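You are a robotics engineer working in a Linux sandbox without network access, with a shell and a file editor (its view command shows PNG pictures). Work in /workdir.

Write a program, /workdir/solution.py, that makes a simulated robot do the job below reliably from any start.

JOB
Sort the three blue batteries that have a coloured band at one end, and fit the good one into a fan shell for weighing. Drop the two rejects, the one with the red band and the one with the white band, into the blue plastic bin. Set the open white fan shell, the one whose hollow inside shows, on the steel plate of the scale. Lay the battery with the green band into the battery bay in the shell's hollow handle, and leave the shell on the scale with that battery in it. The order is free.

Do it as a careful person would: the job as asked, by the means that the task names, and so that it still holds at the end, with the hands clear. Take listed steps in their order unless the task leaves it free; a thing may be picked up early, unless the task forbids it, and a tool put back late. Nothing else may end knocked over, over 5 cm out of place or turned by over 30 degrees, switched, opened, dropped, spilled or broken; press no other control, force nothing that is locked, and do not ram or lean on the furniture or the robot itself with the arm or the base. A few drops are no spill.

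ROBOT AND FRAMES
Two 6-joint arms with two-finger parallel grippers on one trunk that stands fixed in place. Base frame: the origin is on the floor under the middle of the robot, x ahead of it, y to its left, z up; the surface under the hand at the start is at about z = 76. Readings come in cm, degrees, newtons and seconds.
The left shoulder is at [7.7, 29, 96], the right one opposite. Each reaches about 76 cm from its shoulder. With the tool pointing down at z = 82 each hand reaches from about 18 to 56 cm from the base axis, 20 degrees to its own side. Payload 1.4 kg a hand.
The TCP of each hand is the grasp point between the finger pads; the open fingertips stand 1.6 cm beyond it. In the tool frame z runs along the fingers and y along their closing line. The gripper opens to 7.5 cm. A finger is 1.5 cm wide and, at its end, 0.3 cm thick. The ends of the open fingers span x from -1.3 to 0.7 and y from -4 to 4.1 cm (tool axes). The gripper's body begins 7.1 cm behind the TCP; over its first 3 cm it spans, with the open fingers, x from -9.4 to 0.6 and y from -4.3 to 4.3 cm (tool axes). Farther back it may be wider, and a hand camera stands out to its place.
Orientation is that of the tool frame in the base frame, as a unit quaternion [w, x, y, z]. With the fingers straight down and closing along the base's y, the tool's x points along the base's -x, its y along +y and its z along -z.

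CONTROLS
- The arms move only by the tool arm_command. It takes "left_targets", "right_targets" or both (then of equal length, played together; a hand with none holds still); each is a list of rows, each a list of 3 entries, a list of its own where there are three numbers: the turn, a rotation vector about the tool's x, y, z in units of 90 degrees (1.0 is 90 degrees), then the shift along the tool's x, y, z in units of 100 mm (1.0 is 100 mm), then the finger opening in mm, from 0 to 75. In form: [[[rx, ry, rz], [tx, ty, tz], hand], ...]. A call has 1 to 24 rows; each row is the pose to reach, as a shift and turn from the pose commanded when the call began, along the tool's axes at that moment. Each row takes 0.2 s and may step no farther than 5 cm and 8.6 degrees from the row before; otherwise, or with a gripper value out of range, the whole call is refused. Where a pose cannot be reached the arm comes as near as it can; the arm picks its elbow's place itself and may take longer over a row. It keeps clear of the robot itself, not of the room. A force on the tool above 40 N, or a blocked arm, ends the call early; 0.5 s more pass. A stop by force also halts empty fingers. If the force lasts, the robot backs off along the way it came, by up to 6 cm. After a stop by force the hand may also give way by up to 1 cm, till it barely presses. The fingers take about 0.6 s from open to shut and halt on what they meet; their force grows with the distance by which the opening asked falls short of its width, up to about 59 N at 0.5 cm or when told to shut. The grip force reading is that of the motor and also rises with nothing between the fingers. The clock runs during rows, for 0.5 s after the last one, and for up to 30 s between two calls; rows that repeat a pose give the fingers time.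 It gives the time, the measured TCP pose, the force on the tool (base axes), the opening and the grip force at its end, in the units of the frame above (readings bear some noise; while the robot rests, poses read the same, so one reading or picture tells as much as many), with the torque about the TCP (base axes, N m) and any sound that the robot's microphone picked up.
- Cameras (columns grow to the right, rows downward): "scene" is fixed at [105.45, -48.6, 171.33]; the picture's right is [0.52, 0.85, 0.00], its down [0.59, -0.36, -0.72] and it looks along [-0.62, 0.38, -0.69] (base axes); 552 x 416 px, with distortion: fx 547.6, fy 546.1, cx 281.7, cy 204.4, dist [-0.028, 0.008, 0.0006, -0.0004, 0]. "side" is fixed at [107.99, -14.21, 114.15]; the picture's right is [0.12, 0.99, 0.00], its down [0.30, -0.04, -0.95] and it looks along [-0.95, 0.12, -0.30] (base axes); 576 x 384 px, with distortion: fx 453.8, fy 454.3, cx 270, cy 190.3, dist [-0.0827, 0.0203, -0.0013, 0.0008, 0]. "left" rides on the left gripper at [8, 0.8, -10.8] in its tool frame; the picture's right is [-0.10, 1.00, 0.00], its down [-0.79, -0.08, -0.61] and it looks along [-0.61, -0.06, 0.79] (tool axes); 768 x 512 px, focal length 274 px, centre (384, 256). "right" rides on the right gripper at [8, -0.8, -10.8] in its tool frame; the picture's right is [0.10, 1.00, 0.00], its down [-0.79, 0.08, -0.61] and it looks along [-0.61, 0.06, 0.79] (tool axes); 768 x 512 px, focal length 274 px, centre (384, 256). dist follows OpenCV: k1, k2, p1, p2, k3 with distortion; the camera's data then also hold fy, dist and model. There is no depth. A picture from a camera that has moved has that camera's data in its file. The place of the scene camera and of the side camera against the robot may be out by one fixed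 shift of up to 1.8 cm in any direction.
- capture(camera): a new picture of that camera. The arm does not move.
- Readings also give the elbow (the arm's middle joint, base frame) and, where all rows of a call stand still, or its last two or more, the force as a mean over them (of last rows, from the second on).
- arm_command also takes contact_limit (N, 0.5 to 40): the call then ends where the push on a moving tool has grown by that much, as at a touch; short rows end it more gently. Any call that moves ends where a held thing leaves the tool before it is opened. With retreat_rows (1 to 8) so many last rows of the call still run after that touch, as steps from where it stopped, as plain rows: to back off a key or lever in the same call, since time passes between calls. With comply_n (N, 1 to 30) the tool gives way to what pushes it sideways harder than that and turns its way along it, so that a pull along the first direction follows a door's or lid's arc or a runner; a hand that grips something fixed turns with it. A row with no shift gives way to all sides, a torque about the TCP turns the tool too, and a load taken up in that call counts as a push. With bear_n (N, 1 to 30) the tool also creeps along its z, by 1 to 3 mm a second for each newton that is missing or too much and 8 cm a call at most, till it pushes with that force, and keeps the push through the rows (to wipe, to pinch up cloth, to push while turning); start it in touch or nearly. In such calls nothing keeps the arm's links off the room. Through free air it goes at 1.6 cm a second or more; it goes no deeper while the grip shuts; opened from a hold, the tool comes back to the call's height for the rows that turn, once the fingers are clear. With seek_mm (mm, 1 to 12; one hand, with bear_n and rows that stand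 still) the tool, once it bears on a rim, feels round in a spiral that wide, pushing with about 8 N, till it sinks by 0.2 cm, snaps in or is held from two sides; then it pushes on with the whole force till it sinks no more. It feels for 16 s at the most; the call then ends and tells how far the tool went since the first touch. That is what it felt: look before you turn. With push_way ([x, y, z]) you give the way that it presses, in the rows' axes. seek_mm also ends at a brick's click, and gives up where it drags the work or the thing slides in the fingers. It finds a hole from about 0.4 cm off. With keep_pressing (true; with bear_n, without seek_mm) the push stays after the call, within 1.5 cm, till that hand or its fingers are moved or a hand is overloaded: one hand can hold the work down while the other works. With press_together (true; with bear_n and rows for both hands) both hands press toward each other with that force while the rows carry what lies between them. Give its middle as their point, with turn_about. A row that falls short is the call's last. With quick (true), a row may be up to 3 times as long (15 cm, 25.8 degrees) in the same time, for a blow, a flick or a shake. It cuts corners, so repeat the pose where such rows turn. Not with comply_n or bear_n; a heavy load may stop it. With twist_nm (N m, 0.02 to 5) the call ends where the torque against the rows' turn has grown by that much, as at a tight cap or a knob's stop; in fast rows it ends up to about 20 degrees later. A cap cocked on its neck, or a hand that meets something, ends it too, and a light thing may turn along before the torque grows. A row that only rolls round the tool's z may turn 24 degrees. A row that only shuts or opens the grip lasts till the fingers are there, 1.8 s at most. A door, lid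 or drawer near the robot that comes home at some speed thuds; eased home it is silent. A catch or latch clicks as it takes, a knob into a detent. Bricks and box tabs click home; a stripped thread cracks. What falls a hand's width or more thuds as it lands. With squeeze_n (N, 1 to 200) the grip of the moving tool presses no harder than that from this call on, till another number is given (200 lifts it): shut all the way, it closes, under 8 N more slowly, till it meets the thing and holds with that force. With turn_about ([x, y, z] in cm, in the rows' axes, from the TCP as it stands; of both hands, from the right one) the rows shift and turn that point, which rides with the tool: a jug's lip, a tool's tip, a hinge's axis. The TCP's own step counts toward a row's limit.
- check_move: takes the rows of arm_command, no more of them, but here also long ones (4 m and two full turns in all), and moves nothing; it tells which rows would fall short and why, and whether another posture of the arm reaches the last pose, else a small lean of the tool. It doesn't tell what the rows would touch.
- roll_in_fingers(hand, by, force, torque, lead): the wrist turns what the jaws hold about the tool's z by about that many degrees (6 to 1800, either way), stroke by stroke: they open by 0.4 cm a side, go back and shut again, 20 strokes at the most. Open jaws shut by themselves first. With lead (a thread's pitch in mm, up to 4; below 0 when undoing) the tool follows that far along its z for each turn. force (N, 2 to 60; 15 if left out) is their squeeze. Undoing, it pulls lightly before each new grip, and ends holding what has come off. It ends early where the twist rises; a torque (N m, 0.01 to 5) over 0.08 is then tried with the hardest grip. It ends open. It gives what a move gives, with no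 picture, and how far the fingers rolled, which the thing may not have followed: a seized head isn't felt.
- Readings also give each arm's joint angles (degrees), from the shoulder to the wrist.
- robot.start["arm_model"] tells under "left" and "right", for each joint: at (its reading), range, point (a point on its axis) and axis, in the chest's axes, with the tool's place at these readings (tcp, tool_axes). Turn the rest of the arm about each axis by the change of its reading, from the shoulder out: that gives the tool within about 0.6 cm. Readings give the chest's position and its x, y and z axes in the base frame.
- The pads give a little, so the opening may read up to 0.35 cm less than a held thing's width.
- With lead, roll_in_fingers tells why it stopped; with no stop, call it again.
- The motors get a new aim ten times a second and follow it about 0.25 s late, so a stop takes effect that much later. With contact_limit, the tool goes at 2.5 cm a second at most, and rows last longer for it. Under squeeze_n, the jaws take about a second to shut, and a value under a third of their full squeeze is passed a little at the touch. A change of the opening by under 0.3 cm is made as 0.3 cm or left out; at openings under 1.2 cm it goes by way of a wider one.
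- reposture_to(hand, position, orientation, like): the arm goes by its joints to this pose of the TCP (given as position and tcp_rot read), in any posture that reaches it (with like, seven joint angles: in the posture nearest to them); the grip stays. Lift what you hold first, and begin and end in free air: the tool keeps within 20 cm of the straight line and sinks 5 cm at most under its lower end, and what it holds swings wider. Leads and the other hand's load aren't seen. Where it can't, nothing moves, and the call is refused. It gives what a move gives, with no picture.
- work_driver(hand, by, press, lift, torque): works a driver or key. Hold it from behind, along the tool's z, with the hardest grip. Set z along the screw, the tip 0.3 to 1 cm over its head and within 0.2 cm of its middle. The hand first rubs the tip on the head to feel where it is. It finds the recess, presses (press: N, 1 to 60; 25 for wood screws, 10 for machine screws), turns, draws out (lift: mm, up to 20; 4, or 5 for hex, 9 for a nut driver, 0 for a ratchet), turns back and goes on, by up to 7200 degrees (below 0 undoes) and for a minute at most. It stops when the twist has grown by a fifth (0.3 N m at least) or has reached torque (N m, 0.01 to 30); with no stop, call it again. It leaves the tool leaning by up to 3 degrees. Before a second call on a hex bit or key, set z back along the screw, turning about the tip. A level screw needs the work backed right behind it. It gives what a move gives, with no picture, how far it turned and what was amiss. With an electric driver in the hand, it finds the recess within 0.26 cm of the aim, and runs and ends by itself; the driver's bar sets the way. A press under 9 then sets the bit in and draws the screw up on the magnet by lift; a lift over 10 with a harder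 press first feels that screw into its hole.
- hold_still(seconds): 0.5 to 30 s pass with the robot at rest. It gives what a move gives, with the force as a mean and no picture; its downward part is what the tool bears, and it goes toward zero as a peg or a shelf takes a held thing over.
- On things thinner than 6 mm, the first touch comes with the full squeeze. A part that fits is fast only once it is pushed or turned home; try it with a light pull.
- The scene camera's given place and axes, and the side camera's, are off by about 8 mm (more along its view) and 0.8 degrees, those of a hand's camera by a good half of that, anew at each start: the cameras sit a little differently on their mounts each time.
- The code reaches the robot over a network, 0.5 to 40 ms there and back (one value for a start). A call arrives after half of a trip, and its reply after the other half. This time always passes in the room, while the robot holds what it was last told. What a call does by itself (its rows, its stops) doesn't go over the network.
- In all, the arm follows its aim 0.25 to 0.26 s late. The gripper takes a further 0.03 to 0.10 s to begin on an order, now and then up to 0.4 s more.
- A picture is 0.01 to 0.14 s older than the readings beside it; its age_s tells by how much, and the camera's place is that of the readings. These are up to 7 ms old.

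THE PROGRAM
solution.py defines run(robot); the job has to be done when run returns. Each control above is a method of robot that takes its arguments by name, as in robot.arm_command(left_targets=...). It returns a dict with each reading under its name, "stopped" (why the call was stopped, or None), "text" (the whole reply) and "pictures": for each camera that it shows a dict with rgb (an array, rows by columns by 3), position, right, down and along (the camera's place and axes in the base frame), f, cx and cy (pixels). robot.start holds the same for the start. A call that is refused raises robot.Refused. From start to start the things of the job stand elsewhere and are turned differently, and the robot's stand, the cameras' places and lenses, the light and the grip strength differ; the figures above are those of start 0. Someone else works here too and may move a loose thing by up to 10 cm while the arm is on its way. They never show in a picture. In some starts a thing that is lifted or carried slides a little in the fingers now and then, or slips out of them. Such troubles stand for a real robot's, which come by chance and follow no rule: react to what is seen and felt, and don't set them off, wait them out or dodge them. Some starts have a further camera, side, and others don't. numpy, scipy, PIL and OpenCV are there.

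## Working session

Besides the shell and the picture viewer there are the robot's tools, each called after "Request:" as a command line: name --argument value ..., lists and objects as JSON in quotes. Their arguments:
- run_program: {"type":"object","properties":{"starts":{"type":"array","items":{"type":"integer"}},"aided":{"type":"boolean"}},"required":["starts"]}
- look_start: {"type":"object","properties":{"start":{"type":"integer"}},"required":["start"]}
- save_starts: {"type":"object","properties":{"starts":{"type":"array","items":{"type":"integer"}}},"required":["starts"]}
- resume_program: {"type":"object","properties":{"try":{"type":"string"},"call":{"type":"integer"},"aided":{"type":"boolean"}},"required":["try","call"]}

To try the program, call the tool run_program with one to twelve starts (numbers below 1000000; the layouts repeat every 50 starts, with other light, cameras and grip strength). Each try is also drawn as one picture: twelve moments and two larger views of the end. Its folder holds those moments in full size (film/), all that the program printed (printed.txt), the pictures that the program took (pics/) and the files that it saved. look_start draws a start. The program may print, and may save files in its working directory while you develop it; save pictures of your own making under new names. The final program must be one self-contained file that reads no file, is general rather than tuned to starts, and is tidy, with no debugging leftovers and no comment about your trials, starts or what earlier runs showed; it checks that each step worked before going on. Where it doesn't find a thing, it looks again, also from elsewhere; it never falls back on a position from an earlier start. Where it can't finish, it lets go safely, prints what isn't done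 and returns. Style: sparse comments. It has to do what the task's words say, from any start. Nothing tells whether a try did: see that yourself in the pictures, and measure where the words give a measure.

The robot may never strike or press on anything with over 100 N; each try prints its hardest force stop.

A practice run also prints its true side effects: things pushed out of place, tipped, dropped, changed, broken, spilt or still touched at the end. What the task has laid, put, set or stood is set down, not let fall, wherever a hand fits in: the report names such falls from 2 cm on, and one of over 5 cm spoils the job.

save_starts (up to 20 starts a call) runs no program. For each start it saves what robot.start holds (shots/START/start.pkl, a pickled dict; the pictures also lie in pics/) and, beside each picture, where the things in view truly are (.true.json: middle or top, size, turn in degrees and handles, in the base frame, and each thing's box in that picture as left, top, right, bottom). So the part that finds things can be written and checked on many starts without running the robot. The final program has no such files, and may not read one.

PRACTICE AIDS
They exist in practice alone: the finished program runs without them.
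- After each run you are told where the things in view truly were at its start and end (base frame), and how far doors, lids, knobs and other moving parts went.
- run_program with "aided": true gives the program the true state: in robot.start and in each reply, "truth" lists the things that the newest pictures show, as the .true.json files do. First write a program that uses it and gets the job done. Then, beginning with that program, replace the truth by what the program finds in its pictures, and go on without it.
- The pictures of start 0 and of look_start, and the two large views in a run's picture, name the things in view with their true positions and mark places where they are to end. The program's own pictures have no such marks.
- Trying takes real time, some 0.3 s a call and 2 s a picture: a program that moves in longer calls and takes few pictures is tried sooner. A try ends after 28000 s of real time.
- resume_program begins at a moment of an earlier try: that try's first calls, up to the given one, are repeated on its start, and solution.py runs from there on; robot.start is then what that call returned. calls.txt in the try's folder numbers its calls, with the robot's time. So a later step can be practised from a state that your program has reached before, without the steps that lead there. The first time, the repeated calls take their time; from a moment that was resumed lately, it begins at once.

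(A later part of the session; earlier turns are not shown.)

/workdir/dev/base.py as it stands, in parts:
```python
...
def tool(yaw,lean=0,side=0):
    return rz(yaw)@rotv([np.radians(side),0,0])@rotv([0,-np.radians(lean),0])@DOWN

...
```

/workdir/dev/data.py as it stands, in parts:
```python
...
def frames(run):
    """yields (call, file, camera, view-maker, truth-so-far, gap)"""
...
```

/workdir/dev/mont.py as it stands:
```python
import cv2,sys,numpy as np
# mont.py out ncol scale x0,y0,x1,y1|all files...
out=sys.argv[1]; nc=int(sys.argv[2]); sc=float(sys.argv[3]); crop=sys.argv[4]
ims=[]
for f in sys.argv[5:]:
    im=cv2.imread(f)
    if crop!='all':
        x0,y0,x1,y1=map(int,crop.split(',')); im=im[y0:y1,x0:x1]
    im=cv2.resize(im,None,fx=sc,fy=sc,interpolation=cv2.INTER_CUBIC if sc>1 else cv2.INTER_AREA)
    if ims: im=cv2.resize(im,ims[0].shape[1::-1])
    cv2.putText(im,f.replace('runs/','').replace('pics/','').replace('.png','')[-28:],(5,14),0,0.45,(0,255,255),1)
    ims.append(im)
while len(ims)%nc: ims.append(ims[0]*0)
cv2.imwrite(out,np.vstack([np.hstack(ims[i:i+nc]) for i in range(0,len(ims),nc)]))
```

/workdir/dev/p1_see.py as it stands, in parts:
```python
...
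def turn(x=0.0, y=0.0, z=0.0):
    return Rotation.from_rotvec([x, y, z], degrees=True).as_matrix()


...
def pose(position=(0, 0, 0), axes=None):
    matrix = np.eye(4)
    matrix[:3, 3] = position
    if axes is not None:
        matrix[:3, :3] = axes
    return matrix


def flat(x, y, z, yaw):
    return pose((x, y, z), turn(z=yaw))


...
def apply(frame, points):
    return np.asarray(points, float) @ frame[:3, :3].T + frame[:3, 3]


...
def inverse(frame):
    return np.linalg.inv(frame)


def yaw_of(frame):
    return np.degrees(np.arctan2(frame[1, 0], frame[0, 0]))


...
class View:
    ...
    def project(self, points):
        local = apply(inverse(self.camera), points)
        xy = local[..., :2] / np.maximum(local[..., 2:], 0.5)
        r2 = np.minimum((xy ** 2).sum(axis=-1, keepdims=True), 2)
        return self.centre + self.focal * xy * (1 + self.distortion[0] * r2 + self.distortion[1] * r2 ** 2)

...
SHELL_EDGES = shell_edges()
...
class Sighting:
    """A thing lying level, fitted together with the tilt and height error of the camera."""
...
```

```bash
cd /workdir; sed -n 420,520p dev/p3_job.py; cat dev/trace.py dev/sum.py dev/calls.py dev/pic.py dev/data.py
```

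```text
        self.search("scale", shell)
        goals = np.array([flat(PAN_MIDDLE, 0, SCALE_SIZE[2], head + yaw)
                          for yaw in (10, 0, 20, -10, 30, -20) for head in (90, -90)])
        arm = self.fetch(shell, "scale", goals)
        seen, goal = self.bring(arm, "scale", goals, 2.0)
        arm.lower_until_borne(seen.tool_for(seen.pose @ goal @ inverse(arm.hold)))
        self.let_go(arm, WIDE)
        if not self.on_plate(self.sight(arm, shell, shown=0.4, support=0.45).pose):
            raise Setback("the fan shell is off the middle of the plate")

    def lay_in(self, colour):
        self.search("scale", "shell", colour)
        arm = self.fetch(colour, "shell", SEAT[None])
        seen, _ = self.bring(arm, "shell", SEAT[None], 3.2)
        for height in (1.2, 0.2, 0, 0, 0, None):
            # The battery may roll about its axis, so the pads are set level across the bay.
            across = arm.hold[:3, :3].T @ (0, 1, 0)
            arm.hold = arm.hold @ pose(axes=turn(x=np.degrees(np.arctan(across[2] / across[1]))))
            inside = SEAT @ inverse(arm.hold)
            inside = raised(inside, max(RAIL_TOP + 0.15 - apply(inside, fingertips(arm.gap))[:, 2].min(), 0.35))
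            error = apply(inverse(seen.pose), arm.tool[:3, 3]) - inside[:3, 3]
            if height is None or (np.abs(error) < (0.3, 0.17, 0.15)).all():
                break
            arm.move(seen.tool_for(seen.pose @ raised(inside, height)), tries=2, tolerance=0.08)
            view = arm.look()
            self.check_hold(arm, view)
            seen = self.sight(arm, "shell", view, shown=0.25, support=0.45)
        if (np.abs(error) > (0.8, 0.5, 0.8)).any():
            raise Setback(f"the {label(colour)} does not go down into the bay")
        self.let_go(arm, 2.4, 6)
        self.check_seat(arm, colour)

    def check_seat(self, arm, colour):
        view = arm.look()
        shell = self.sight(arm, "shell", view, shown=0.4, support=0.45)
        seat = shell.as_seen @ SEAT
        guesses = [seat @ pose((x, 0, z), turn(y=pitch)) for x, z, pitch in product((0, -1, 1), (0, 1), (0, -12))]
        frame, shown, support = fit_free(view, "battery", guesses, (1, 0.5, 0.5, 0.01, 6, 8))
        offset = inverse(seat) @ frame
        self.things[colour] = flat(*(shell.pose @ SEAT @ offset)[:3, 3], yaw_of(frame))
        if support < 0.5 or (np.abs(offset[:3, 3]) > (1.3, 0.6, 0.7)).any() or offset[0, 0] < np.cos(np.radians(14)):
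            raise Setback(f"the {label(colour)} does not lie in the bay")

    def inspect(self):
        """With the hands clear, reopen any step whose thing has left its place."""
        views = self.overview()
        for colour in self.done.intersection(REJECTS):
            if not any(self.binned(view, colour) for view in views) and not self.survey(views, [colour]):
                self.done.discard(colour)
        if "shell" in self.done and not self.survey(views, ["shell"]) and not self.on_plate(self.things["shell"]):
            self.done.discard("shell")
        if "green" in self.done and not self.survey(views, ["green"]) and not self.over("shell", self.things["green"]):
            self.done.discard("green")

    def attempt(self, action, *arguments):
        try:
            action(*arguments)
            return True
        except (Setback, self.robot.Refused) as setback:
            print("setback:", setback)
            self.failed += self.begun
            return False
        finally:
            self.begun = []

    def work(self):
        pictures = self.robot.start["pictures"]
        views = self.fixed_views(pictures) + [arm.look(pictures[arm.hand]) for arm in self.arms]
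        self.things["post"] = find_post(views)
        self.survey(views, ["scale", "bin", *STEPS])
        actions = {"red": self.discard, "white": self.discard, "shell": self.weigh, "green": self.lay_in}
        tries = dict.fromkeys(STEPS, 0)
        while True:
            ready = [name for name in STEPS
                     if name not in self.done and tries[name] < 7 and (name != "green" or "shell" in self.done)]
            if not ready:
                finished = set(self.done)
                self.attempt(self.inspect)
                if self.done == finished:
                    return
                continue
            name = min(ready, key=lambda name: (self.waits(name), tries[name] // 3))
            tries[name] += 1
            if self.attempt(actions[name], name):
                self.done.add(name)
            elif not any(self.attempt(self.recover) for _ in range(3)):
                return


def run(robot):
    job = Job(robot)
    job.work()
    for name, place in STEPS.items():
        if name not in job.done:
            print(f"not done: the {label(name)} is not {place}")


# ---- DEV TRACER ----
import pickle as _pk, time as _tm, traceback as _tb
_T={'n':0,'f':None,'truth':{},'log':[],'t':0,'ev':[]}
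def _w(*a): _T['f'].write('[%d %.0fs] '%(_T['n'],_T['t'])+' '.join(str(x) for x in a)+'\n'); _T['f'].flush()
def _p(F): return '(%.2f %.2f %.2f y%.1f)'%(*F[:3,3],yaw_of(F))
def _r(v,d=2): return np.round(np.asarray(v,float),d).tolist()
class _Rob:
    def __init__(s,r): s.r=r; s.start=r.start; s.Refused=r.Refused; s._keep('start',{},r.start)
    def _keep(s,name,kw,o):
        for t in o.get('truth',[]): _T['truth'][t['name']]=t
        _T['t']=o.get('t',_T['t'])
        q={k:v for k,v in o.items() if k!='pictures'}; q['pictures']={c:{k:v for k,v in p.items() if k!='rgb'} for c,p in o.get('pictures',{}).items()}
        _T['log'].append((name,kw,q))
    def __getattr__(s,name):
        def f(**kw):
            o=getattr(s.r,name)(**kw); _T['n']+=1; s._keep(name,kw,o)
            if o.get('stopped'): _w('STOP',o['stopped'])
            for l in o['text'].split('\n'):
                if 'out of reach' in l or 'sound' in l: _w('NOTE',l)
            return o
        return f
_TN={'red':'red-ringed battery','white':'white-ringed battery','green':'green-ringed battery','shell':'fan shell','bin':'parts bin','scale':'bench scale'}
def _tr(n):
    t=_T['truth'].get(_TN.get(n)); return '' if not t else 'TRUE %s y%s t%s'%(t['centre'],t['yaw'],t['tilt'])
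def _wrap(cls,name,post=None,pre=None):
    g=getattr(cls,name)
    def f(s,*a,**k):
        if pre: pre(s,*a,**k)
        try: r=g(s,*a,**k)
        except Setback as e:
            if not getattr(e,'said',0): e.said=1; _w('SETBACK in',name,':',e)
            raise
        if post: post(r,s,*a,**k)
        return r
    setattr(cls,name,f)
def _sight(r,s,arm,name,*a,**k):
    _w('  sight',name,_p(r.pose),'sh %.2f su %.2f'%(r.shown,r.support),'tilt',_r(r.tilt,1),'tool-in',_r(apply(inverse(r.pose),arm.tool[:3,3])),_tr(name))
    _T['ev'].append((_T['n'],arm.hand,kind_of(name),r.as_seen,np.median(arm.camera_shifts or [np.zeros(3)],axis=0),arm.tool,arm.gap))
_wrap(Job,'sight',_sight)
def _hold(r,s,arm,view,measure=True):
    if not measure: return
    _w('  hold',arm.load,_r(arm.hold[:3,3]),'x-axis',_r(arm.hold[:3,0]),'z',_r(arm.hold[:3,2]),'gap',arm.gap,'fit',_r(_T.get('ff',0)),_tr(arm.load))
    _T['ev'].append((_T['n'],arm.hand,kind_of(arm.load),view.tool@arm.hold,np.median(arm.camera_shifts or [np.zeros(3)],axis=0),arm.tool,arm.gap))
_wrap(Job,'check_hold',_hold)
_ff=fit_free
def fit_free(*a):
    r=_ff(*a); _T['ff']=r[1:]; _T['fr']=r[0]; return r
def _ang(T):
    z=T[:3,2]; x=T[:3,0]; y=T[:3,1]; return 'lean %.0f side %.0f'%(np.degrees(np.arcsin(-x[2])),np.degrees(np.arcsin(y[2])))
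_wrap(Job,'choose_grasp',lambda r,s,name,*a,**k:_w('grasp',name,r[1].hand,'cost %.1f'%r[0],_p(r[2]),_ang(r[2]),'at',_p(s.things[name])))
_wrap(Job,'travel',lambda r,s,arm,t,*a,**k:_w(' travel',arm.hand,_p(t),_ang(t),'off',_r(arm.tool[:3,3]-t[:3,3],1)))
_wrap(Job,'survey',lambda r,s,v,names,*a,**k:_w('survey',[(n,_p(s.things[n])) for n in names if n not in r],'missing',r))
_wrap(Arm,'move',lambda r,s,t,*a,**k:_w('   move',_p(t),'err',_r(s.tool[:3,3]-t[:3,3]),'trail',_r(s.command[:3,3]-s.tool[:3,3]),'F',_T['log'][-1][2].get(s.hand+'_force')))
_wrap(Arm,'grip',lambda r,s,o,**k:_w('   grip',o,'gap',s.gap))
_wrap(Arm,'lower_until_borne',lambda r,s,t,*a,**k:_w('   borne',_r(s.tool[:3,3]-t[:3,3]),'trail',_r(s.command[:3,3]-s.tool[:3,3])))
for _n in ('bring','discard','weigh','lay_in','put_aside','overview','recover','inspect'):
    if hasattr(Job,_n): _wrap(Job,_n,pre=lambda s,*a,_n=_n,**k:_w('==',_n,*[x for x in a if isinstance(x,(str,list))]))
_wrap(Job,'binned',lambda r,s,v,n:_w('  binned',n,r,_p(s.things[n]) if r else '',_tr(n)))
_cs=Job.check_seat
def _seat(s,arm,c):
    try: _cs(s,arm,c)
    finally:
        if 'shell' in s.things:
            o=inverse(s.things['shell']@SEAT)@_T['fr']; _w('  seat',_r(o[:3,3]),'x',_r(o[:3,0]),'fit',_r(_T['ff']),_tr(c))
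Job.check_seat=_seat
_run=run
def run(robot):
    _T.update(n=0,f=open('trace.txt','w'),truth={},log=[],ev=[]); t0=_tm.process_time()
    rob=_Rob(robot)
    try: _run(rob)
    except Exception: _w(_tb.format_exc()); print(_tb.format_exc()[-400:])
    _T['truth0']={t['name']:t for t in robot.start.get('truth',[])}
    for n in _TN: _w('END',n,_tr(n))
    _w('cpu',_tm.process_time()-t0); _pk.dump((_T['log'],_T['ev']),open('log.pkl','wb'))
import sys,re,pickle,numpy as np
for run in sys.argv[1:]:
    L=open(run+'/trace.txt').read().split('\n'); out=[]
    for l in L:
        b=l[l.find(']')+2:].strip(); n=l[1:l.find(' ')]
        if b.startswith(('== discard','== weigh','== lay_in','== put_aside')): out.append(b[3:].replace('discard ','').replace('weigh ','').replace('lay_in ','').upper()+'@'+n)
        elif b.startswith('SETBACK'): out.append('!'+n+' '+b.split(' : ')[1][:70])
        elif b.startswith('NOTE'): out.append('note@'+n)
        elif b.startswith('binned') and 'False' in b: out.append('unseen@'+n)
        elif b.startswith('seat'): out.append(b[:b.find(' x ')])
        elif 'Error' in l: out.append(l)
    print(run[5:],' '.join(out))
import pickle,sys,numpy as np
log,ev=pickle.load(open(f'runs/{sys.argv[1]}/log.pkl','rb'))
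for n in map(int,sys.argv[2:]):
    name,kw,o=log[n]; k=[x for x in kw if 'targets' in x]
    h=k[0].split('_')[0] if k else None
    print(n,name,h,len(kw[k[0]]) if k else kw,np.round(kw[k[0]][-1][1],2) if k else '', o['text'].split('\n')[0][:300])
    if h: print('    ',o['t'],o[h+'_position'],o[h+'_joint angles'],o[h+'_force'],o[h+'_finger_gap'])
import pickle,sys,glob
# pic.py run n... -> files of the pictures taken by those calls
log,_=pickle.load(open(f'runs/{sys.argv[1]}/log.pkl','rb')); k={}; F={}
for n,(nm,kw,o) in enumerate(log):
    for c in o['pictures']:
        F[n]=sorted(glob.glob(f'runs/{sys.argv[1]}/pics/*_{c}.png'))[k.get(c,0)]; k[c]=k.get(c,0)+1
print(*[F[min(m for m in F if m>=int(a))] for a in sys.argv[2:]])
import pickle,glob,sys,cv2,json; sys.path.insert(0,'/workdir/dev')
from p3_job import *
TN={'red':'red-ringed battery','white':'white-ringed battery','green':'green-ringed battery','shell':'fan shell','bin':'parts bin','scale':'bench scale'}
class R: pass
def frames(run):
    """yields (call, file, camera, view-maker, truth-so-far, gap)"""
    log,ev=pickle.load(open(f'{run}/log.pkl','rb')); files={c:sorted(glob.glob(f'{run}/pics/*_{c}.png')) for c in('left','right','scene','side')}; k={c:0 for c in files}
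    r=R(); r.start=log[0][2]; arms={h:Arm(r,h) for h in('left','right')}; truth={}
    sh={h:next((e[4] for e in ev[::-1] if e[1]==h),np.zeros(3)) for h in arms}
    for n,(name,kw,o) in enumerate(log):
        if 'left_position' in o:
            for a in arms.values(): a.read(o)
        for t in o.get('truth',[]): truth[t['name']]=t
        for c,p in o['pictures'].items():
            f=files[c][k[c]]; k[c]+=1
            def mk(f=f,p=p,c=c,T=arms[c].tool if c in arms else None,g=arms[c].gap if c in arms else None):
                v=View({**p,'rgb':cv2.imread(f)[...,::-1]},T,g)
                if T is not None: v.mount(sh[c])
                return v
            yield n,f,c,mk,dict(truth),(arms[c].gap if c in arms else None),{e[2]:e[3] for e in ev if e[0]==n}
```

```bash
cd /workdir; cat dev/p1_see.py
```

```text
"""Bin the two rejected batteries, set the fan shell on the scale and lay the good battery in it.

Lengths are in cm and angles in degrees; a pose is a 4 x 4 matrix in the base frame.
"""
from itertools import product

import cv2
import numpy as np
from scipy.ndimage import gaussian_filter1d, map_coordinates
from scipy.spatial.transform import Rotation

TABLE = 76.0
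BENCH = (14.0, 76.0, -48.0, 48.0)
COLOURS = ("red", "white", "green")

# Battery: origin in its middle, x toward the lead.
RADIUS, HALF_LENGTH, BAND = 0.9, 3.4, (-3.1, -2.05)

# Shell: origin under its middle, x toward the head.
HUB = np.array([6.96, 0.56, 2.6])
RIM_WIRE_SIDE = np.array([(-9.4, -0.17, 1.77), (-8.5, 0.55, 1.86), (-7.5, 1.21, 1.97), (-6.0, 1.96, 2.14),
                          (-5.0, 2.29, 2.25), (-4.0, 2.49, 2.31), (-2.5, 2.64, 2.36), (-1.0, 2.77, 2.4),
                          (1.5, 2.99, 2.48), (3.7, 3.11, 2.53)])
RIM_PLAIN_SIDE = np.array([(-0.4, -1.65, 2.39), (-2.5, -1.44, 2.33), (-4.0, -1.31, 2.28), (-5.0, -1.32, 2.22),
                           (-6.0, -1.45, 2.11), (-7.5, -1.91, 1.94), (-8.5, -2.35, 1.85), (-9.4, -2.86, 1.75)])
COVER_EDGE = np.array([(3.83, 3.0, 2.6), (3.44, 0.5, 2.6), (3.06, -0.5, 2.6), (2.1, -1.05, 2.6), (0.8, -1.39, 2.6)])
BAY = np.array([-0.8, 0.6, 1.25])
RAIL_TOP = 1.18

# Scale: x away from the display. Bin: x along its length.
SCALE_SIZE, PAN_MIDDLE = np.array([22.0, 17.0, 1.8]), 1.8
BIN_SIZE = np.array([16.6, 12.2, 6.6])

# A finger's outline as the hand camera sees it, in the tool frame with y from its pad: up its back, down its far edge.
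FINGER = np.array([(0.6, 2.6, -6.3), (0.67, 2.43, -5.37), (0.6, 0.77, -1.22), (0.62, 0.25, 1.5), (0.5, 0.13, 1.58),
                   (-0.4, 0.0, 1.5), (-1.7, 0.02, 0.3), (-4.96, 0.22, -3.5), (-7.5, 0.35, -6.3)])
FINGERTIP = 1.6


def turn(x=0.0, y=0.0, z=0.0):
    return Rotation.from_rotvec([x, y, z], degrees=True).as_matrix()


def turn_between(a, b):
    return Rotation.from_matrix(a[:3, :3].T @ b[:3, :3]).as_rotvec(degrees=True)


def pose(position=(0, 0, 0), axes=None):
    matrix = np.eye(4)
    matrix[:3, 3] = position
    if axes is not None:
        matrix[:3, :3] = axes
    return matrix


def flat(x, y, z, yaw):
    return pose((x, y, z), turn(z=yaw))


def raised(frame, height):
    return pose((0, 0, height)) @ frame


def backed(tool, distance):
    return tool @ pose((0, 0, -distance))


def apply(frame, points):
    return np.asarray(points, float) @ frame[:3, :3].T + frame[:3, 3]


def carried(frames, points):
    return points @ frames[:, :3, :3].transpose(0, 2, 1) + frames[:, None, :3, 3]


def inverse(frame):
    return np.linalg.inv(frame)


def yaw_of(frame):
    return np.degrees(np.arctan2(frame[1, 0], frame[0, 0]))


def wrap(angle):
    return (angle + 180) % 360 - 180


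def apart(a, b):
    return np.linalg.norm(a[:2, 3] - b[:2, 3])


def arc(centre, radius, start, end, count):
    angles = np.radians(np.linspace(start, end, count))
    return np.asarray(centre) + radius * np.column_stack([np.cos(angles), np.sin(angles), 0 * angles])


def rounded_box(length, width, radius, z):
    corners = [(1, 1), (-1, 1), (-1, -1), (1, -1)]
    return np.vstack([arc((a * (length / 2 - radius), b * (width / 2 - radius), z), radius, 90 * i, 90 * i + 90, 4)
                      for i, (a, b) in enumerate(corners)])


def grid(xs, ys):
    return np.array(list(product(xs, ys)), float)


def on_finger(points, gap, side):
    return np.asarray(points) * (1, side, 1) + (0, side * gap / 2, 0)


class View:
    """One picture with its camera and its colour maps."""

    def __init__(self, picture, tool=None, gap=None):
        axes = np.column_stack([picture["right"], picture["down"], picture["along"]])
        self.camera = pose(picture["position"], Rotation.from_matrix(axes).as_matrix())
        self.tool, self.gap = tool, gap
        self.focal = np.array([picture["f"], picture.get("fy", picture["f"])])
        self.centre = np.array([picture["cx"], picture["cy"]])
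        self.distortion = list(picture.get("dist", (0, 0)))[:2]
        rgb = cv2.GaussianBlur(picture["rgb"].astype(np.float32) / 255, (0, 0), 0.7)
        hue, saturation, value = cv2.split(cv2.cvtColor(rgb, cv2.COLOR_RGB2HSV))
        mat = (hue > 155) & (hue < 188) & (saturation > 0.4) & (value > 0.15)
        if mat.sum() > 2000:
            _, green, blue = np.median(rgb[mat], axis=0)
            rgb = rgb * np.float32([0.45 / green, 0.45 / green, 0.41 / blue])
        hue, saturation, value = cv2.split(cv2.cvtColor(rgb, cv2.COLOR_RGB2HSV))
        red, green, blue = cv2.split(rgb)
        self.darkness = 1 - np.sqrt(value)
        self.brightness = rgb.min(axis=2)
        self.blueness = (blue - green) / (blue + green + 0.05)
        self.greenness = (green - blue) / (green + 0.05)
        self.greyness = np.minimum((red - green) / (red + green + 0.05), 0) + 1
        vivid = (saturation > 0.45) & (value > 0.15)
        self.masks = {
            "blue": vivid & (hue > 190) & (hue < 217),
            "bin": vivid & (hue > 214) & (hue < 250),
            "red": vivid & ((hue < 18) | (hue > 335)),
            "green": (saturation > 0.35) & (value > 0.12) & (hue > 85) & (hue < 153),
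            "white": (saturation < 0.33) & (value > 0.45),
            "grey": saturation < 0.33,
            "mat": (saturation > 0.35) & (hue > 150) & (hue < 190),
        }
        self.hidden = np.zeros(value.shape, np.uint8)
        self.found = {}

    def mount(self, shift):
        """Move a hand camera by this shift in the tool frame, and blank out the gripper."""
        self.camera = pose(self.tool[:3, :3] @ shift) @ self.camera
        for side in (-1, 1):
            self.hide(self.project(apply(self.tool, on_finger(FINGER, self.gap, side))))
        self.hide(self.project(apply(self.tool, [(0.6, -30, -6), (0.6, 30, -6), (0.6, 30, -16), (0.6, -30, -16)])))

    def batteries(self, z, colour):
        if z not in self.found:
            self.found[z] = find_batteries(self, z)
        return [guess for name, guess in self.found[z].items() if name == colour]

    def hide(self, outline):
        outline = np.rint(outline).astype(np.int32)
        cv2.fillPoly(self.hidden, [outline], 1)
        cv2.polylines(self.hidden, [outline], True, 1, 4)

    def hide_body(self, points):
        self.hide(cv2.convexHull(self.project(points).astype(np.float32))[:, 0])

    def project(self, points):
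        local = apply(inverse(self.camera), points)
        xy = local[..., :2] / np.maximum(local[..., 2:], 0.5)
        r2 = np.minimum((xy ** 2).sum(axis=-1, keepdims=True), 2)
        return self.centre + self.focal * xy * (1 + self.distortion[0] * r2 + self.distortion[1] * r2 ** 2)

    def sample(self, image, pixels, outside=0.0):
        return map_coordinates(np.asarray(image, np.float32), [pixels[..., 1], pixels[..., 0]], order=1, cval=outside)

    def visible(self, pixels):
        return self.sample(self.hidden, pixels, outside=1) < 0.01

    def pixels_per_cm(self, point):
        return self.focal[0] / max(apply(inverse(self.camera), point)[2], 1)


class Plan:
    """A view redrawn from straight above at one height, for trying shapes at many places and turns."""

    def __init__(self, view, z, step):
        self.view, self.z, self.step = view, z, step
        self.xs, self.ys = np.arange(*BENCH[:2], step), np.arange(*BENCH[2:], step)
        x, y = np.meshgrid(self.xs, self.ys, indexing="ij")
        self.pixels = view.project(np.dstack([x, y, np.full_like(x, z)]))
        self.seen = view.visible(self.pixels)

    def map(self, image):
        return self.view.sample(image, self.pixels) * self.seen

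    def under(self, image, cells, yaws, shape):
        """Values of a map under a shape, indexed by cell, yaw and point of the shape."""
        turned = np.array([np.asarray(shape)[:, :2] @ turn(z=yaw)[:2, :2].T for yaw in yaws])
        offsets = np.rint(turned / self.step).astype(np.int32)
        pad = np.abs(offsets).max()
        padded = np.pad(image, pad)
        stride = np.array([padded.shape[1], 1], np.int32)
        return padded.ravel()[((cells + pad) @ stride)[:, None, None] + offsets @ stride]

    def peaks(self, score, cells, yaws, least, spacing, count):
        """The best (x, y, yaw, score), no two nearer than spacing."""
        found, best = [], score.max(axis=1)
        while len(found) < count and len(best) and best.max() > least:
            i = best.argmax()
            found.append((self.xs[cells[i, 0]], self.ys[cells[i, 1]], yaws[score[i].argmax()], best[i]))
            best[np.linalg.norm(cells - cells[i], axis=1) * self.step < spacing] = -1
        return found


def along_line(line, spacing=0.3):
    """Edge points of a level polyline that has the bright side on its left: place, tangent, way to the dark side."""
    lengths = np.r_[0, np.cumsum(np.linalg.norm(np.diff(line, axis=0), axis=1))]
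    stations = np.linspace(0, lengths[-1], max(2, int(lengths[-1] / spacing) + 1))
    points = np.column_stack([np.interp(stations, lengths, column) for column in line.T])
    tangents = np.diff(points, axis=0)
    return np.stack([(points[1:] + points[:-1]) / 2, tangents, np.cross(tangents, (0, 0, 1))], axis=1)


def shell_edges():
    lines = [RIM_WIRE_SIDE, COVER_EDGE, RIM_PLAIN_SIDE,
             np.vstack([(0.2, -1.85, 2.6), arc(HUB, 2.8, -90, 90, 19), (4.0, 3.28, 2.6)])]
    for start in (15, 105, 195, 285):
        vent = np.vstack([arc(HUB, 1.53, start + 60, start, 5), arc(HUB, 0.63, start, start + 60, 3)])
        lines.append(np.vstack([vent, vent[:1]]))
    return np.vstack([along_line(line) for line in lines])


SHELL_EDGES = shell_edges()


def battery_edges(view, frame):
    """The borders of the blue sleeve as this view sees them."""
    eye = apply(inverse(frame), view.camera[:3, 3])
    facing, limb = np.arctan2(eye[2], eye[1]), np.arccos(RADIUS / max(np.hypot(eye[1], eye[2]), 1))
    axis = np.array([1.0, 0, 0])
    radial = lambda angle: np.array([0, np.cos(angle), np.sin(angle)])
    edges = [(x * axis + RADIUS * radial(a), axis, radial(a))
             for a in (facing - limb, facing + limb) for x in np.linspace(BAND[1] + 0.25, HALF_LENGTH - 0.4, 14)]
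    end_shows = eye[0] > HALF_LENGTH
    for a in facing + np.linspace(-0.9, 0.9, 9):
        edges.append((BAND[1] * axis + RADIUS * radial(a), radial(a + np.pi / 2), -axis))
        edges.append(((HALF_LENGTH - 0.03) * axis + (RADIUS - 0.03) * radial(a + np.pi * end_shows),
                      radial(a + np.pi / 2), axis))
    return np.array(edges)


def around(line, centre, spacing):
    edges = along_line(line, spacing)
    edges[:, 2] = edges[:, 0] - centre
    return edges


def finger_edges(view, frame):
    return np.vstack([around(on_finger(FINGER[1:-1], view.gap, side), on_finger((-1, 0.2, -2), view.gap, side), 0.2)
                      for side in (-1, 1)])


def silhouette_edges(corners):
    """Edge finder for a convex body."""
    def edges(view, frame):
        order = cv2.convexHull(view.project(apply(frame, corners)).astype(np.float32), returnPoints=False).ravel()
        return around(corners[np.r_[order, order[0]]], corners.mean(axis=0), 0.6)
    return edges


SCALE_CORNERS = np.vstack([rounded_box(22, 17, 2, 1.8), rounded_box(21.6, 16.6, 2, 1.3)])
BIN_CORNERS = np.vstack([rounded_box(15.9, 12.4, 1, 6.6), rounded_box(15.9, 12.4, 1, 5.9), rounded_box(14, 10.4, 0.6, 0)])

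# For each kind of thing: the map that falls off at its edges, the least step there, and its edge finder.
MODELS = {
    "fingers": ("darkness", 0.02, finger_edges),
    "battery": ("blueness", 0.025, battery_edges),
    "shell": ("brightness", 0.025, lambda view, frame: SHELL_EDGES),
    "scale": ("greyness", 0.04, silhouette_edges(SCALE_CORNERS)),
    "bin": ("blueness", 0.04, silhouette_edges(BIN_CORNERS)),
}


def fit_edges(view, kind, place, spread, reach, start=0.0):
    """Fit the parameters of place(), which have this spread about zero, to the edges in the picture.

    Returns them with the share of the model in view and the share of that which lies on an edge.
    """
    feature, least, edges = MODELS[kind]
    spread = np.asarray(spread, float)
    x = np.zeros(len(spread)) + start
    for share in (1, 1, 0.6, 0.35, 0.2, 0, 0):
        frame = place(x)
        points, tangents, outward = edges(view, frame).transpose(1, 0, 2)
        pixels = view.project(apply(frame, points))
        normals = (view.project(apply(frame, points + 0.05 * tangents)) - pixels)[:, ::-1] * (1, -1)
        normals /= np.linalg.norm(normals, axis=1, keepdims=True) + 1e-9
        away = view.project(apply(frame, points + 0.05 * outward)) - pixels
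        normals *= np.sign((normals * away).sum(axis=1, keepdims=True))
        span = max(share * reach * view.pixels_per_cm(frame[:3, 3]), 3)
        steps = np.arange(-span - 2, span + 2.01, 0.25)
        probes = pixels[:, None] + steps[:, None] * normals[:, None]
        fall = -4 * gaussian_filter1d(view.sample(getattr(view, feature), probes), 2.5, axis=1, order=1, mode="nearest")
        clear = view.visible(probes)
        fall[cv2.dilate((~clear).astype(np.uint8), np.ones((1, 13))) > 0] = 0
        best = (fall * np.exp(-0.5 * (steps / span) ** 2)).argmax(axis=1)
        seen = clear[:, len(steps) // 2]
        hit = seen & (fall[np.arange(len(best)), best] > least)
        offsets = steps[best][hit]
        if hit.sum() < 8:
            return x, seen.mean(), 0.0
        slopes = np.column_stack([
            ((view.project(apply(place(x + 1e-3 * step), points[hit])) - pixels[hit]) * normals[hit]).sum(axis=1) * 1e3
            for step in np.eye(len(x))])
        change = np.zeros(len(x))
        for scale in (span, span / 2, span / 3, span / 3):
            weights = 1 / (1 + ((offsets - slopes @ change) / scale) ** 2) ** 2 / (span / 2.5) ** 2
            change = np.linalg.solve(slopes.T @ (weights[:, None] * slopes) + np.diag(spread ** -2),
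                                     slopes.T @ (weights * offsets) - x / spread ** 2)
        x = x + change
    return x, seen.mean(), (np.abs(offsets) < 1.5).sum() / seen.sum()


class Sighting:
    """A thing lying level, fitted together with the tilt and height error of the camera."""

    def __init__(self, view, kind, guess, tilt=(0, 0)):
        pivot = pose((guess if view.tool is None else view.tool)[:3, 3])
        tilt_spread = 0.8 if view.tool is None else 3.0
        level = lambda x: pose(guess[:3, 3] + x[:3], turn(z=yaw_of(guess) + x[3]))
        place = lambda x: pivot @ pose(axes=turn(x[4], x[5])) @ inverse(pivot) @ level(x)
        x, self.shown, self.support = fit_edges(view, kind, place, (3, 3, 0.4, 20, tilt_spread, tilt_spread),
                                                2.5 if kind in ("scale", "bin") else 0.9, np.r_[0, 0, 0, 0, tilt])
        self.pose, self.as_seen, self.tilt = level(x), place(x), x[4:]

    def tool_for(self, frame):
        """The readings at which the tool truly has this pose."""
        return pose(frame[:3, 3], turn(*self.tilt) @ frame[:3, :3])


def fit_free(view, kind, guesses, spread):
    """The best pose near any of the guesses, with its share in view and its support."""
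    fits = []
    for guess in guesses:
        place = lambda x: guess @ pose(x[:3], turn(*x[3:]))
        x, shown, support = fit_edges(view, kind, place, spread, 0.7)
        fits.append((place(x), shown, support))
    return max(fits, key=lambda fit: fit[2] * fit[1] ** 0.3)


def battery_skin(view, frame, xs, angles):
    """Pixels on a battery's surface, by place along it and by angle from the side that faces the camera."""
    eye = apply(inverse(frame), view.camera[:3, 3])
    x, angle = np.meshgrid(xs, np.arctan2(eye[2], eye[1]) + np.radians(angles), indexing="ij")
    return view.project(apply(frame, np.dstack([x, RADIUS * np.cos(angle), RADIUS * np.sin(angle)])))


def shows_band(view, frame, colour):
    """Whether this band is at one end, and the battery stops at the other."""
    band = battery_skin(view, frame, (-2.8, -2.55, -2.3), np.linspace(-40, 40, 7))
    end_shows = apply(inverse(frame), view.camera[:3, 3])[0] > HALF_LENGTH
    beyond = battery_skin(view, frame, (3.8, 4.0, 4.2), np.linspace(-30, 30, 5) + 180 * end_shows)
    seen = view.visible(band)
    return (seen.sum() >= 4 and view.sample(view.masks["grey" if colour == "white" else colour], band[seen]).mean() > 0.3
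            and view.sample(view.masks["blue"] | view.masks["green"] & (view.greenness > 0.2), beyond).mean() < 0.5)


def leads_across(view, frame):
    """The places along a battery's sleeve where a lead lies on it."""
    xs = np.arange(BAND[1] + 0.4, HALF_LENGTH - 0.3, 0.05)
    pixels = battery_skin(view, frame, xs, np.linspace(-45, 45, 7))
    lead = (view.sample(view.greyness, pixels) > 0.7) & (view.sample(view.brightness, pixels) < 0.3) & view.visible(pixels)
    return xs[lead.any(axis=1)] if lead.any(axis=0).sum() >= 4 else []


def find_batteries(view, z=TABLE, in_bin=False):
    """Rough poses, by colour, of the blue bodies that have a band at one end."""
    plan = Plan(view, z + 1.5, 0.25)
    blue = plan.map(view.masks["blue"])
    cells, yaws = np.argwhere(cv2.blur(blue, (3, 3)) > 0.4), np.arange(0, 360, 10)
    mean = lambda image, shape: plan.under(image, cells, yaws, shape).mean(axis=2)
    body = mean(blue, grid((-1.5, -0.5, 0.5, 1.5, 2.6), (-0.4, 0, 0.4)))
    if not in_bin:
        body -= 0.7 * mean(blue, grid((-1, 1, 2.5), (-2.3, 2.3)))
    candidates = []
    for colour in COLOURS:
        band = plan.map(view.masks["grey"] & (view.brightness > 0.2) if in_bin and colour == "white" else view.masks[colour])
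        score = mean(band, grid((-2.8, -2.4), (-0.45, 0, 0.45)))
        score -= 0.8 * mean(band, [(-4.4, -0.8), (-4.4, 0.8), (-2.6, -2), (-2.6, 2), (-3.8, -1.8), (-3.8, 1.8)])
        candidates += [(peak, colour) for peak in plan.peaks(np.maximum(body, 0) * score, cells, yaws, 0.42, 3, 2)]
    found = {}
    for (x, y, yaw, _), colour in sorted(candidates, key=lambda candidate: -candidate[0][3]):
        guess = flat(x, y, z + RADIUS, yaw)
        if colour not in found and all(apart(guess, other) > 1.5 for other in found.values()):
            found[colour] = guess
    return found


def find_shell(view, z=TABLE):
    """Rough poses of a white head with dark vents that has a handle."""
    plan = Plan(view, z + 2.5, 0.2)
    bright = cv2.GaussianBlur(plan.map(view.brightness), (0, 0), 0.8)
    cells = np.argwhere(cv2.blur(plan.map(view.masks["white"]), (15, 15)) > 0.3)
    ring = np.sort(plan.under(bright, cells, [0], arc((0, 0, 0), 2.1, 0, 330, 12)), axis=2)[..., 2]
    vents = plan.under(bright, cells, [0], arc((0, 0, 0), 1.1, 0, 345, 24)).mean(axis=2)
    body = plan.map(~(view.masks["mat"] | view.masks["green"]) & (view.brightness > 0.12))
    middle = np.array([(-8.6, -0.9), (-7.5, -0.3), (-6, 0.3), (-4, 0.6), (-2, 0.6), (0, 0.6), (2, 0.6)]) - HUB[:2]
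    inside = np.vstack([middle - (0, 1.1), middle, middle + (0, 1.1)])
    outside = np.vstack([middle - (0, 3.2), middle + (0, 3.2)])
    hollow = np.array([(3.1, 2.3), (2.9, 1.3), (2.8, 0.3), (2.3, -0.5)]) - HUB[:2]
    rim, _, inward = np.vstack([along_line(line) for line in (RIM_WIRE_SIDE, COVER_EDGE, RIM_PLAIN_SIDE)]).transpose(1, 0, 2)
    inward = inward / np.linalg.norm(inward, axis=1, keepdims=True)
    yaws, guesses = np.arange(0, 360, 3), []
    for x, y, _, _ in plan.peaks((ring - vents) / (ring + 0.2), cells, [0], 0.1, 3, 3):
        cell = np.rint((np.array([[x, y]]) - BENCH[::2]) / plan.step).astype(int)
        mean = lambda image, shape: plan.under(image, cell, yaws, shape).mean(axis=2)[0]
        cover = mean(bright, hollow + (1.4, 0))
        score = 2 * mean(body, inside) - 0.7 * mean(body, outside) + (cover - mean(bright, hollow)) / (cover + 0.1)
        frames = np.array([flat(x, y, z, yaw) @ pose((-HUB[0], -HUB[1], 0)) for yaw in yaws])
        beside = lambda offset: view.sample(view.brightness, view.project(carried(frames, rim + offset * inward)))
        contrast = np.clip(np.max([beside(offset) for offset in (-0.3, -0.1, 0.1)], axis=0) - beside(0.6), -0.1, 0.2).mean(axis=1)
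        guesses += [frames[i] for i in {gaussian_filter1d(merit, 1, mode="wrap").argmax() for merit in (score, contrast)}]
    return guesses


def find_box(view, mask, size, height, yaws):
    """Rough poses of a rectangle of one colour that stands on the mat."""
    plan = Plan(view, TABLE + height, 1.0)
    colour, mat = (plan.map(view.masks[name]) + 0.4 * ~plan.seen for name in (mask, "mat"))
    cells = np.argwhere(cv2.blur(colour, (7, 7)) > 0.45)
    inside = grid(np.linspace(-1, 1, 7), np.linspace(-1, 1, 5)) * (size[:2] / 2 - 1)
    margin = along_line(rounded_box(size[0] + 3, size[1] + 3, 2, 0)[np.r_[0:16, 0]], 3)[:, 0]
    score = plan.under(colour, cells, yaws, inside).mean(axis=2) + 0.6 * plan.under(mat, cells, yaws, margin).mean(axis=2)
    return [flat(x, y, TABLE, yaw) for x, y, yaw, _ in plan.peaks(score, cells, yaws, 0.85, 8, 1)]


def find_post(views):
    """The foot of the dark column that stands out most from what lies beside and before it."""
    spots = grid(np.arange(44, 76), np.arange(-60, 60))
    feet = np.column_stack([spots, np.full(len(spots), TABLE)])
    columns = feet + np.arange(2, 30, 2)[:, None, None] * (0, 0, 1)
    score = np.zeros(len(spots))
    for view in views:
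        def dark(points):
            pixels = view.project(points)
            return np.where(view.visible(pixels), view.sample(view.darkness, pixels), np.nan)
        ray = (feet - view.camera[:3, 3]) * (1, 1, 0)
        ray /= np.linalg.norm(ray, axis=1, keepdims=True)
        across = np.cross(ray, (0, 0, 1))
        beside = np.fmax(dark(columns - 5 * across), dark(columns + 5 * across))
        step = np.clip(np.minimum(dark(columns - across), dark(columns + across)) - beside, -0.15, 0.15)
        foot = np.mean([dark(feet + k * ray) - dark(feet - (k + 4) * ray) for k in (-1, 0, 1, 2)], axis=0)
        evidence = np.nansum(step, axis=0) / np.maximum(np.isfinite(step).sum(axis=0), 8)
        evidence += 0.5 * np.nan_to_num(np.clip(foot, -0.2, 0.2))
        score += evidence if view.tool is None else 0.7 * evidence
    return flat(*spots[score.argmax()], TABLE, 0)


def camera_shift(view):
    """How far a hand camera sits from its given place, judged by where it sees the fingers, or None."""
    x, _, support = fit_edges(view, "fingers", lambda x: view.tool @ pose(x), (0.5, 0.5, 0.5), 1.2)
    return -x if support > 0.7 else None
```

```bash
cd /workdir; python3 dev/sum.py runs/009_start0; sed -n '/== weigh/,$p' runs/009_start0/trace.txt | head -40 | cut -c1-220; python3 dev/pic.py 009_start0 30 32
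```

```text
009_start0 RED@0 WHITE@23 !25 a lead lies across the white-banded battery SHELL@26 !32 the fan shell is not where it was SHELL@34 !43 the fan shell is not where it was SHELL@45 !56 the fan shell is not where it was SHELL@58 !67 the fan shell is not where it was SHELL@69 !80 the fan shell is not where it was SHELL@82 !95 the fan shell has moved SHELL@97 !99 the fan shell is not where it was WHITE@101
[26 37s] == weigh shell
[26 37s] grasp shell right cost 1.1 (1.19 0.44 2.39 y1.1) lean 10 side -6 at (51.32 -5.24 76.15 y-113.2)
[28 44s]  travel left (29.00 40.00 100.00 y-160.0) lean -0 side 0 off [-0.5, -0.1, -0.1]
[29 49s]  travel right (49.78 -7.58 87.35 y-112.2) lean 10 side -6 off [-0.1, -0.1, 0.4]
[30 49s]   sight shell (52.37 -5.09 75.71 y-116.6) sh 1.00 su 0.91 tilt [-4.2, 6.0] tool-in [3.48, -1.21, 12.04] TRUE [51.5, -4.1, 77.3] y-116.0 t0
[30 49s] grasp shell right cost -0.2 (1.24 0.50 2.21 y0.8) lean 15 side -3 at (52.37 -5.09 75.71 y-116.6)
[31 51s]    move (52.09 -6.84 80.88 y-116.5) err [-0.35, -0.11, -1.12] trail [0.4, 0.2, 0.72] F [8.7, 5.4, -1.2]
[32 51s] SETBACK in sight : the fan shell is not where it was
[32 51s] == recover
[34 54s]    move (51.83 -7.54 86.94 y-115.7) err [-0.21, 0.02, -0.74] trail [0.14, -0.04, 0.62] F [-1.6, 0.2, -1.2]
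[34 54s] == weigh shell
[34 54s] == overview
[35 59s]  travel right (29.00 -40.00 100.00 y160.0) lean -0 side 0 off [-0.3, 0.3, -0.7]
[39 59s] survey [('shell', '(51.03 -6.42 76.15 y-113.2)')] missing []
[39 59s] grasp shell right cost 1.6 (3.66 0.50 2.19 y0.5) lean 10 side -3 at (51.03 -6.42 76.15 y-113.2)
[40 64s]  travel right (49.00 -11.24 87.19 y-112.7) lean 10 side -3 off [-0.1, -0.3, 0.4]
[41 64s]   sight shell (52.19 -4.94 75.78 y-116.4) sh 1.00 su 0.97 tilt [-4.0, 6.0] tool-in [7.33, 0.03, 11.81] TRUE [51.5, -4.1, 77.3] y-116.0 t0
[41 64s] grasp shell right cost 0.6 (3.66 0.50 2.19 y0.5) lean 10 side -3 at (52.19 -4.94 75.78 y-116.4)
[42 66s]    move (50.96 -8.63 80.96 y-116.4) err [-0.26, -0.1, -1.12] trail [0.31, 0.39, 0.71] F [9.0, 4.7, -1.9]
[43 66s] SETBACK in sight : the fan shell is not where it was
[43 66s] == recover
[45 69s]    move (50.92 -9.07 86.99 y-116.1) err [0.01, 0.24, -0.16] trail [0.15, 0.04, 1.07] F [6.1, 2.1, 0.0]
[45 69s] == weigh shell
[45 69s] == overview
[46 74s]  travel right (29.00 -40.00 100.00 y160.0) lean -0 side 0 off [-0.3, 0.3, -0.7]
[50 74s] survey [('shell', '(51.03 -6.42 76.15 y-113.3)')] missing []
[50 74s] grasp shell right cost 2.4 (3.66 0.50 2.19 y0.5) lean 10 side -3 at (51.03 -6.42 76.15 y-113.3)
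[51 79s]  travel right (49.01 -11.23 87.19 y-112.8) lean 10 side -3 off [-0.2, -0.3, 0.4]
[52 79s]   sight shell (52.23 -4.93 75.81 y-116.5) sh 1.00 su 0.97 tilt [-4.0, 6.1] tool-in [7.44, -0.14, 11.75] TRUE [51.5, -4.1, 77.3] y-116.0 t0
[52 79s] grasp shell right cost 2.1 (1.19 0.44 2.39 y1.1) lean 10 side -6 at (52.23 -4.93 75.81 y-116.5)
[53 81s]  travel right (50.56 -7.18 87.01 y-115.4) lean 10 side -6 off [0.2, 0.0, 0.6]
[54 81s]   sight shell (52.42 -4.96 75.74 y-116.6) sh 1.00 su 0.92 tilt [-4.3, 6.0] tool-in [2.72, -0.54, 11.92] TRUE [51.5, -4.1, 77.3] y-116.0 t0
[54 81s] grasp shell right cost 2.2 (1.19 0.44 2.39 y1.1) lean 10 side -6 at (52.42 -4.96 75.74 y-116.6)
[55 83s]    move (52.08 -6.33 81.12 y-116.0) err [-0.62, -0.47, -1.25] trail [0.46, 0.44, 0.6] F [0.3, -0.4, 0.2]
[56 83s] SETBACK in sight : the fan shell is not where it was
[56 83s] == recover
[58 86s]    move (51.07 -6.99 86.96 y-116.1) err [0.28, 0.19, 0.63] trail [-0.04, 0.08, 0.02] F [8.3, 4.4, 0.9]
[58 86s] == weigh shell
[58 86s] == overview
[59 92s]  travel right (29.00 -40.00 100.00 y160.0) lean -0 side 0 off [-0.3, 0.1, -0.7]
runs/009_start0/pics/038_right.png runs/009_start0/pics/040_right.png
```

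```bash
cd /workdir; python3 dev/mont.py /tmp/m.png 2 1 all runs/009_start0/pics/038_right.png runs/009_start0/pics/040_right.png
```

```text
(no output)
```

View /tmp/m.png

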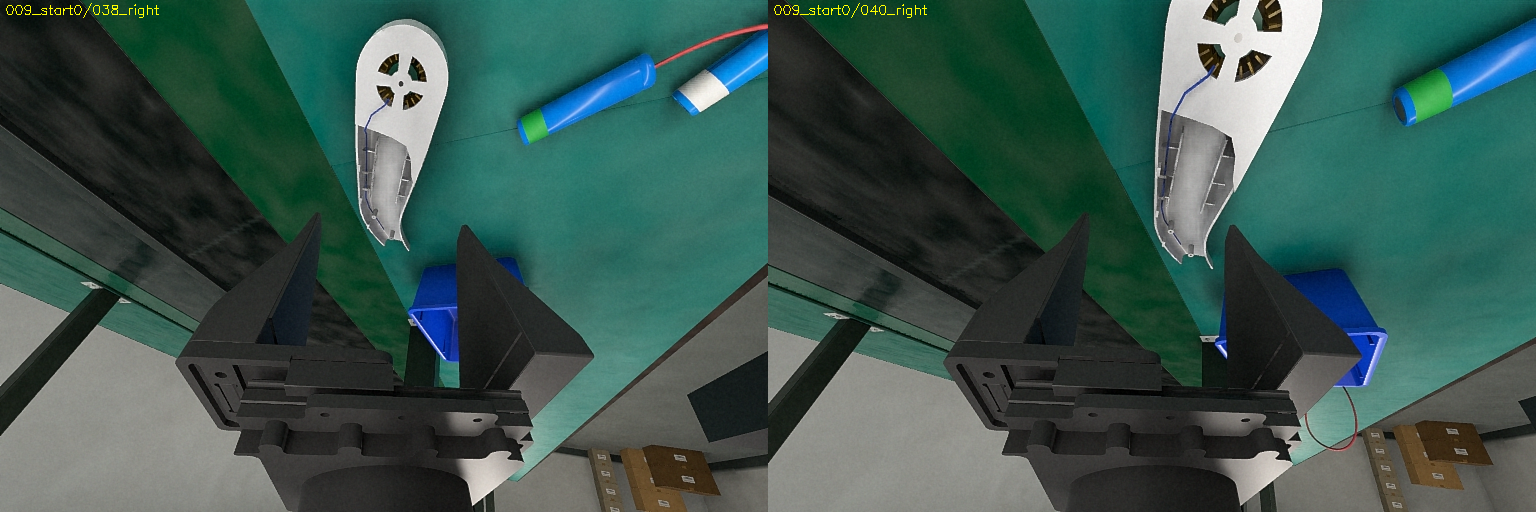

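```bash
cd /workdir; cat > /tmp/d1.py <<'E'
import sys; sys.path.insert(0,'/workdir/dev')
from data import *
run='runs/009_start0'
prev=None
for n,f,c,mk,truth,gap,ev in frames(run):
    if n==30:
        v=mk(); g=flat(51.32,-5.24,76.15,-113.2); s=Sighting(v,'shell',flat(52.37,-5.09,75.71,-116.6),(-4.2,6)); print(s.pose[:3,3],s.tilt,s.support); prev=s
        print('as_seen',s.as_seen[:3,3], v.tool[:3,3])
    if n==32:
        v=mk(); img=cv2.imread(f)
        for col,fr in (((0,0,255),None),):
            pivot=pose(v.tool[:3,3]); P=pivot@pose(axes=turn(*prev.tilt))@inverse(pivot)@prev.pose
            for p in v.project(apply(P,SHELL_EDGES[:,0])): cv2.circle(img,tuple(np.rint(p).astype(int)),1,col,-1)
        s=Sighting(v,'shell',prev.pose,prev.tilt); print(s.pose[:3,3],yaw_of(s.pose),s.tilt,s.shown,s.support)
        for p in v.project(apply(s.as_seen,SHELL_EDGES[:,0])): cv2.circle(img,tuple(np.rint(p).astype(int)),1,(255,255,0),-1)
        cv2.imwrite('/tmp/m.png',cv2.resize(img[:300,250:650],None,fx=2.5,fy=2.5))
        break
E
python3 /tmp/d1.py; python3 dev/calls.py 009_start0 29 31
```

```text
[52.35981057 -5.05051452 75.7451416 ] [-4.2130256  5.9101101] 0.9095238095238095
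as_seen [51.10095303 -5.94789188 75.37942537] [49.73 -7.66 87.75]
[51.81940608 -4.61562019 75.97138555] -109.2732116691684 [-1.88022558  0.77289402] 1.0 0.10476190476190476
29 arm_command right 20 [-0.84  3.76  1.26] t: 48.7
     48.7 [49.73, -7.66, 87.75] [29.7, 50.5, 0.0, 55.0, 62.7, 88.6, -37.1] [-2.1, -0.6, 0.7] 7.52
31 arm_command right 5 [-0.04 -0.11  0.72] t: 50.8
     50.8 [51.74, -6.95, 79.76] [28.1, 75.6, 0.0, 24.5, 75.2, 85.1, -36.2] [8.7, 5.4, -1.2] 7.52
```

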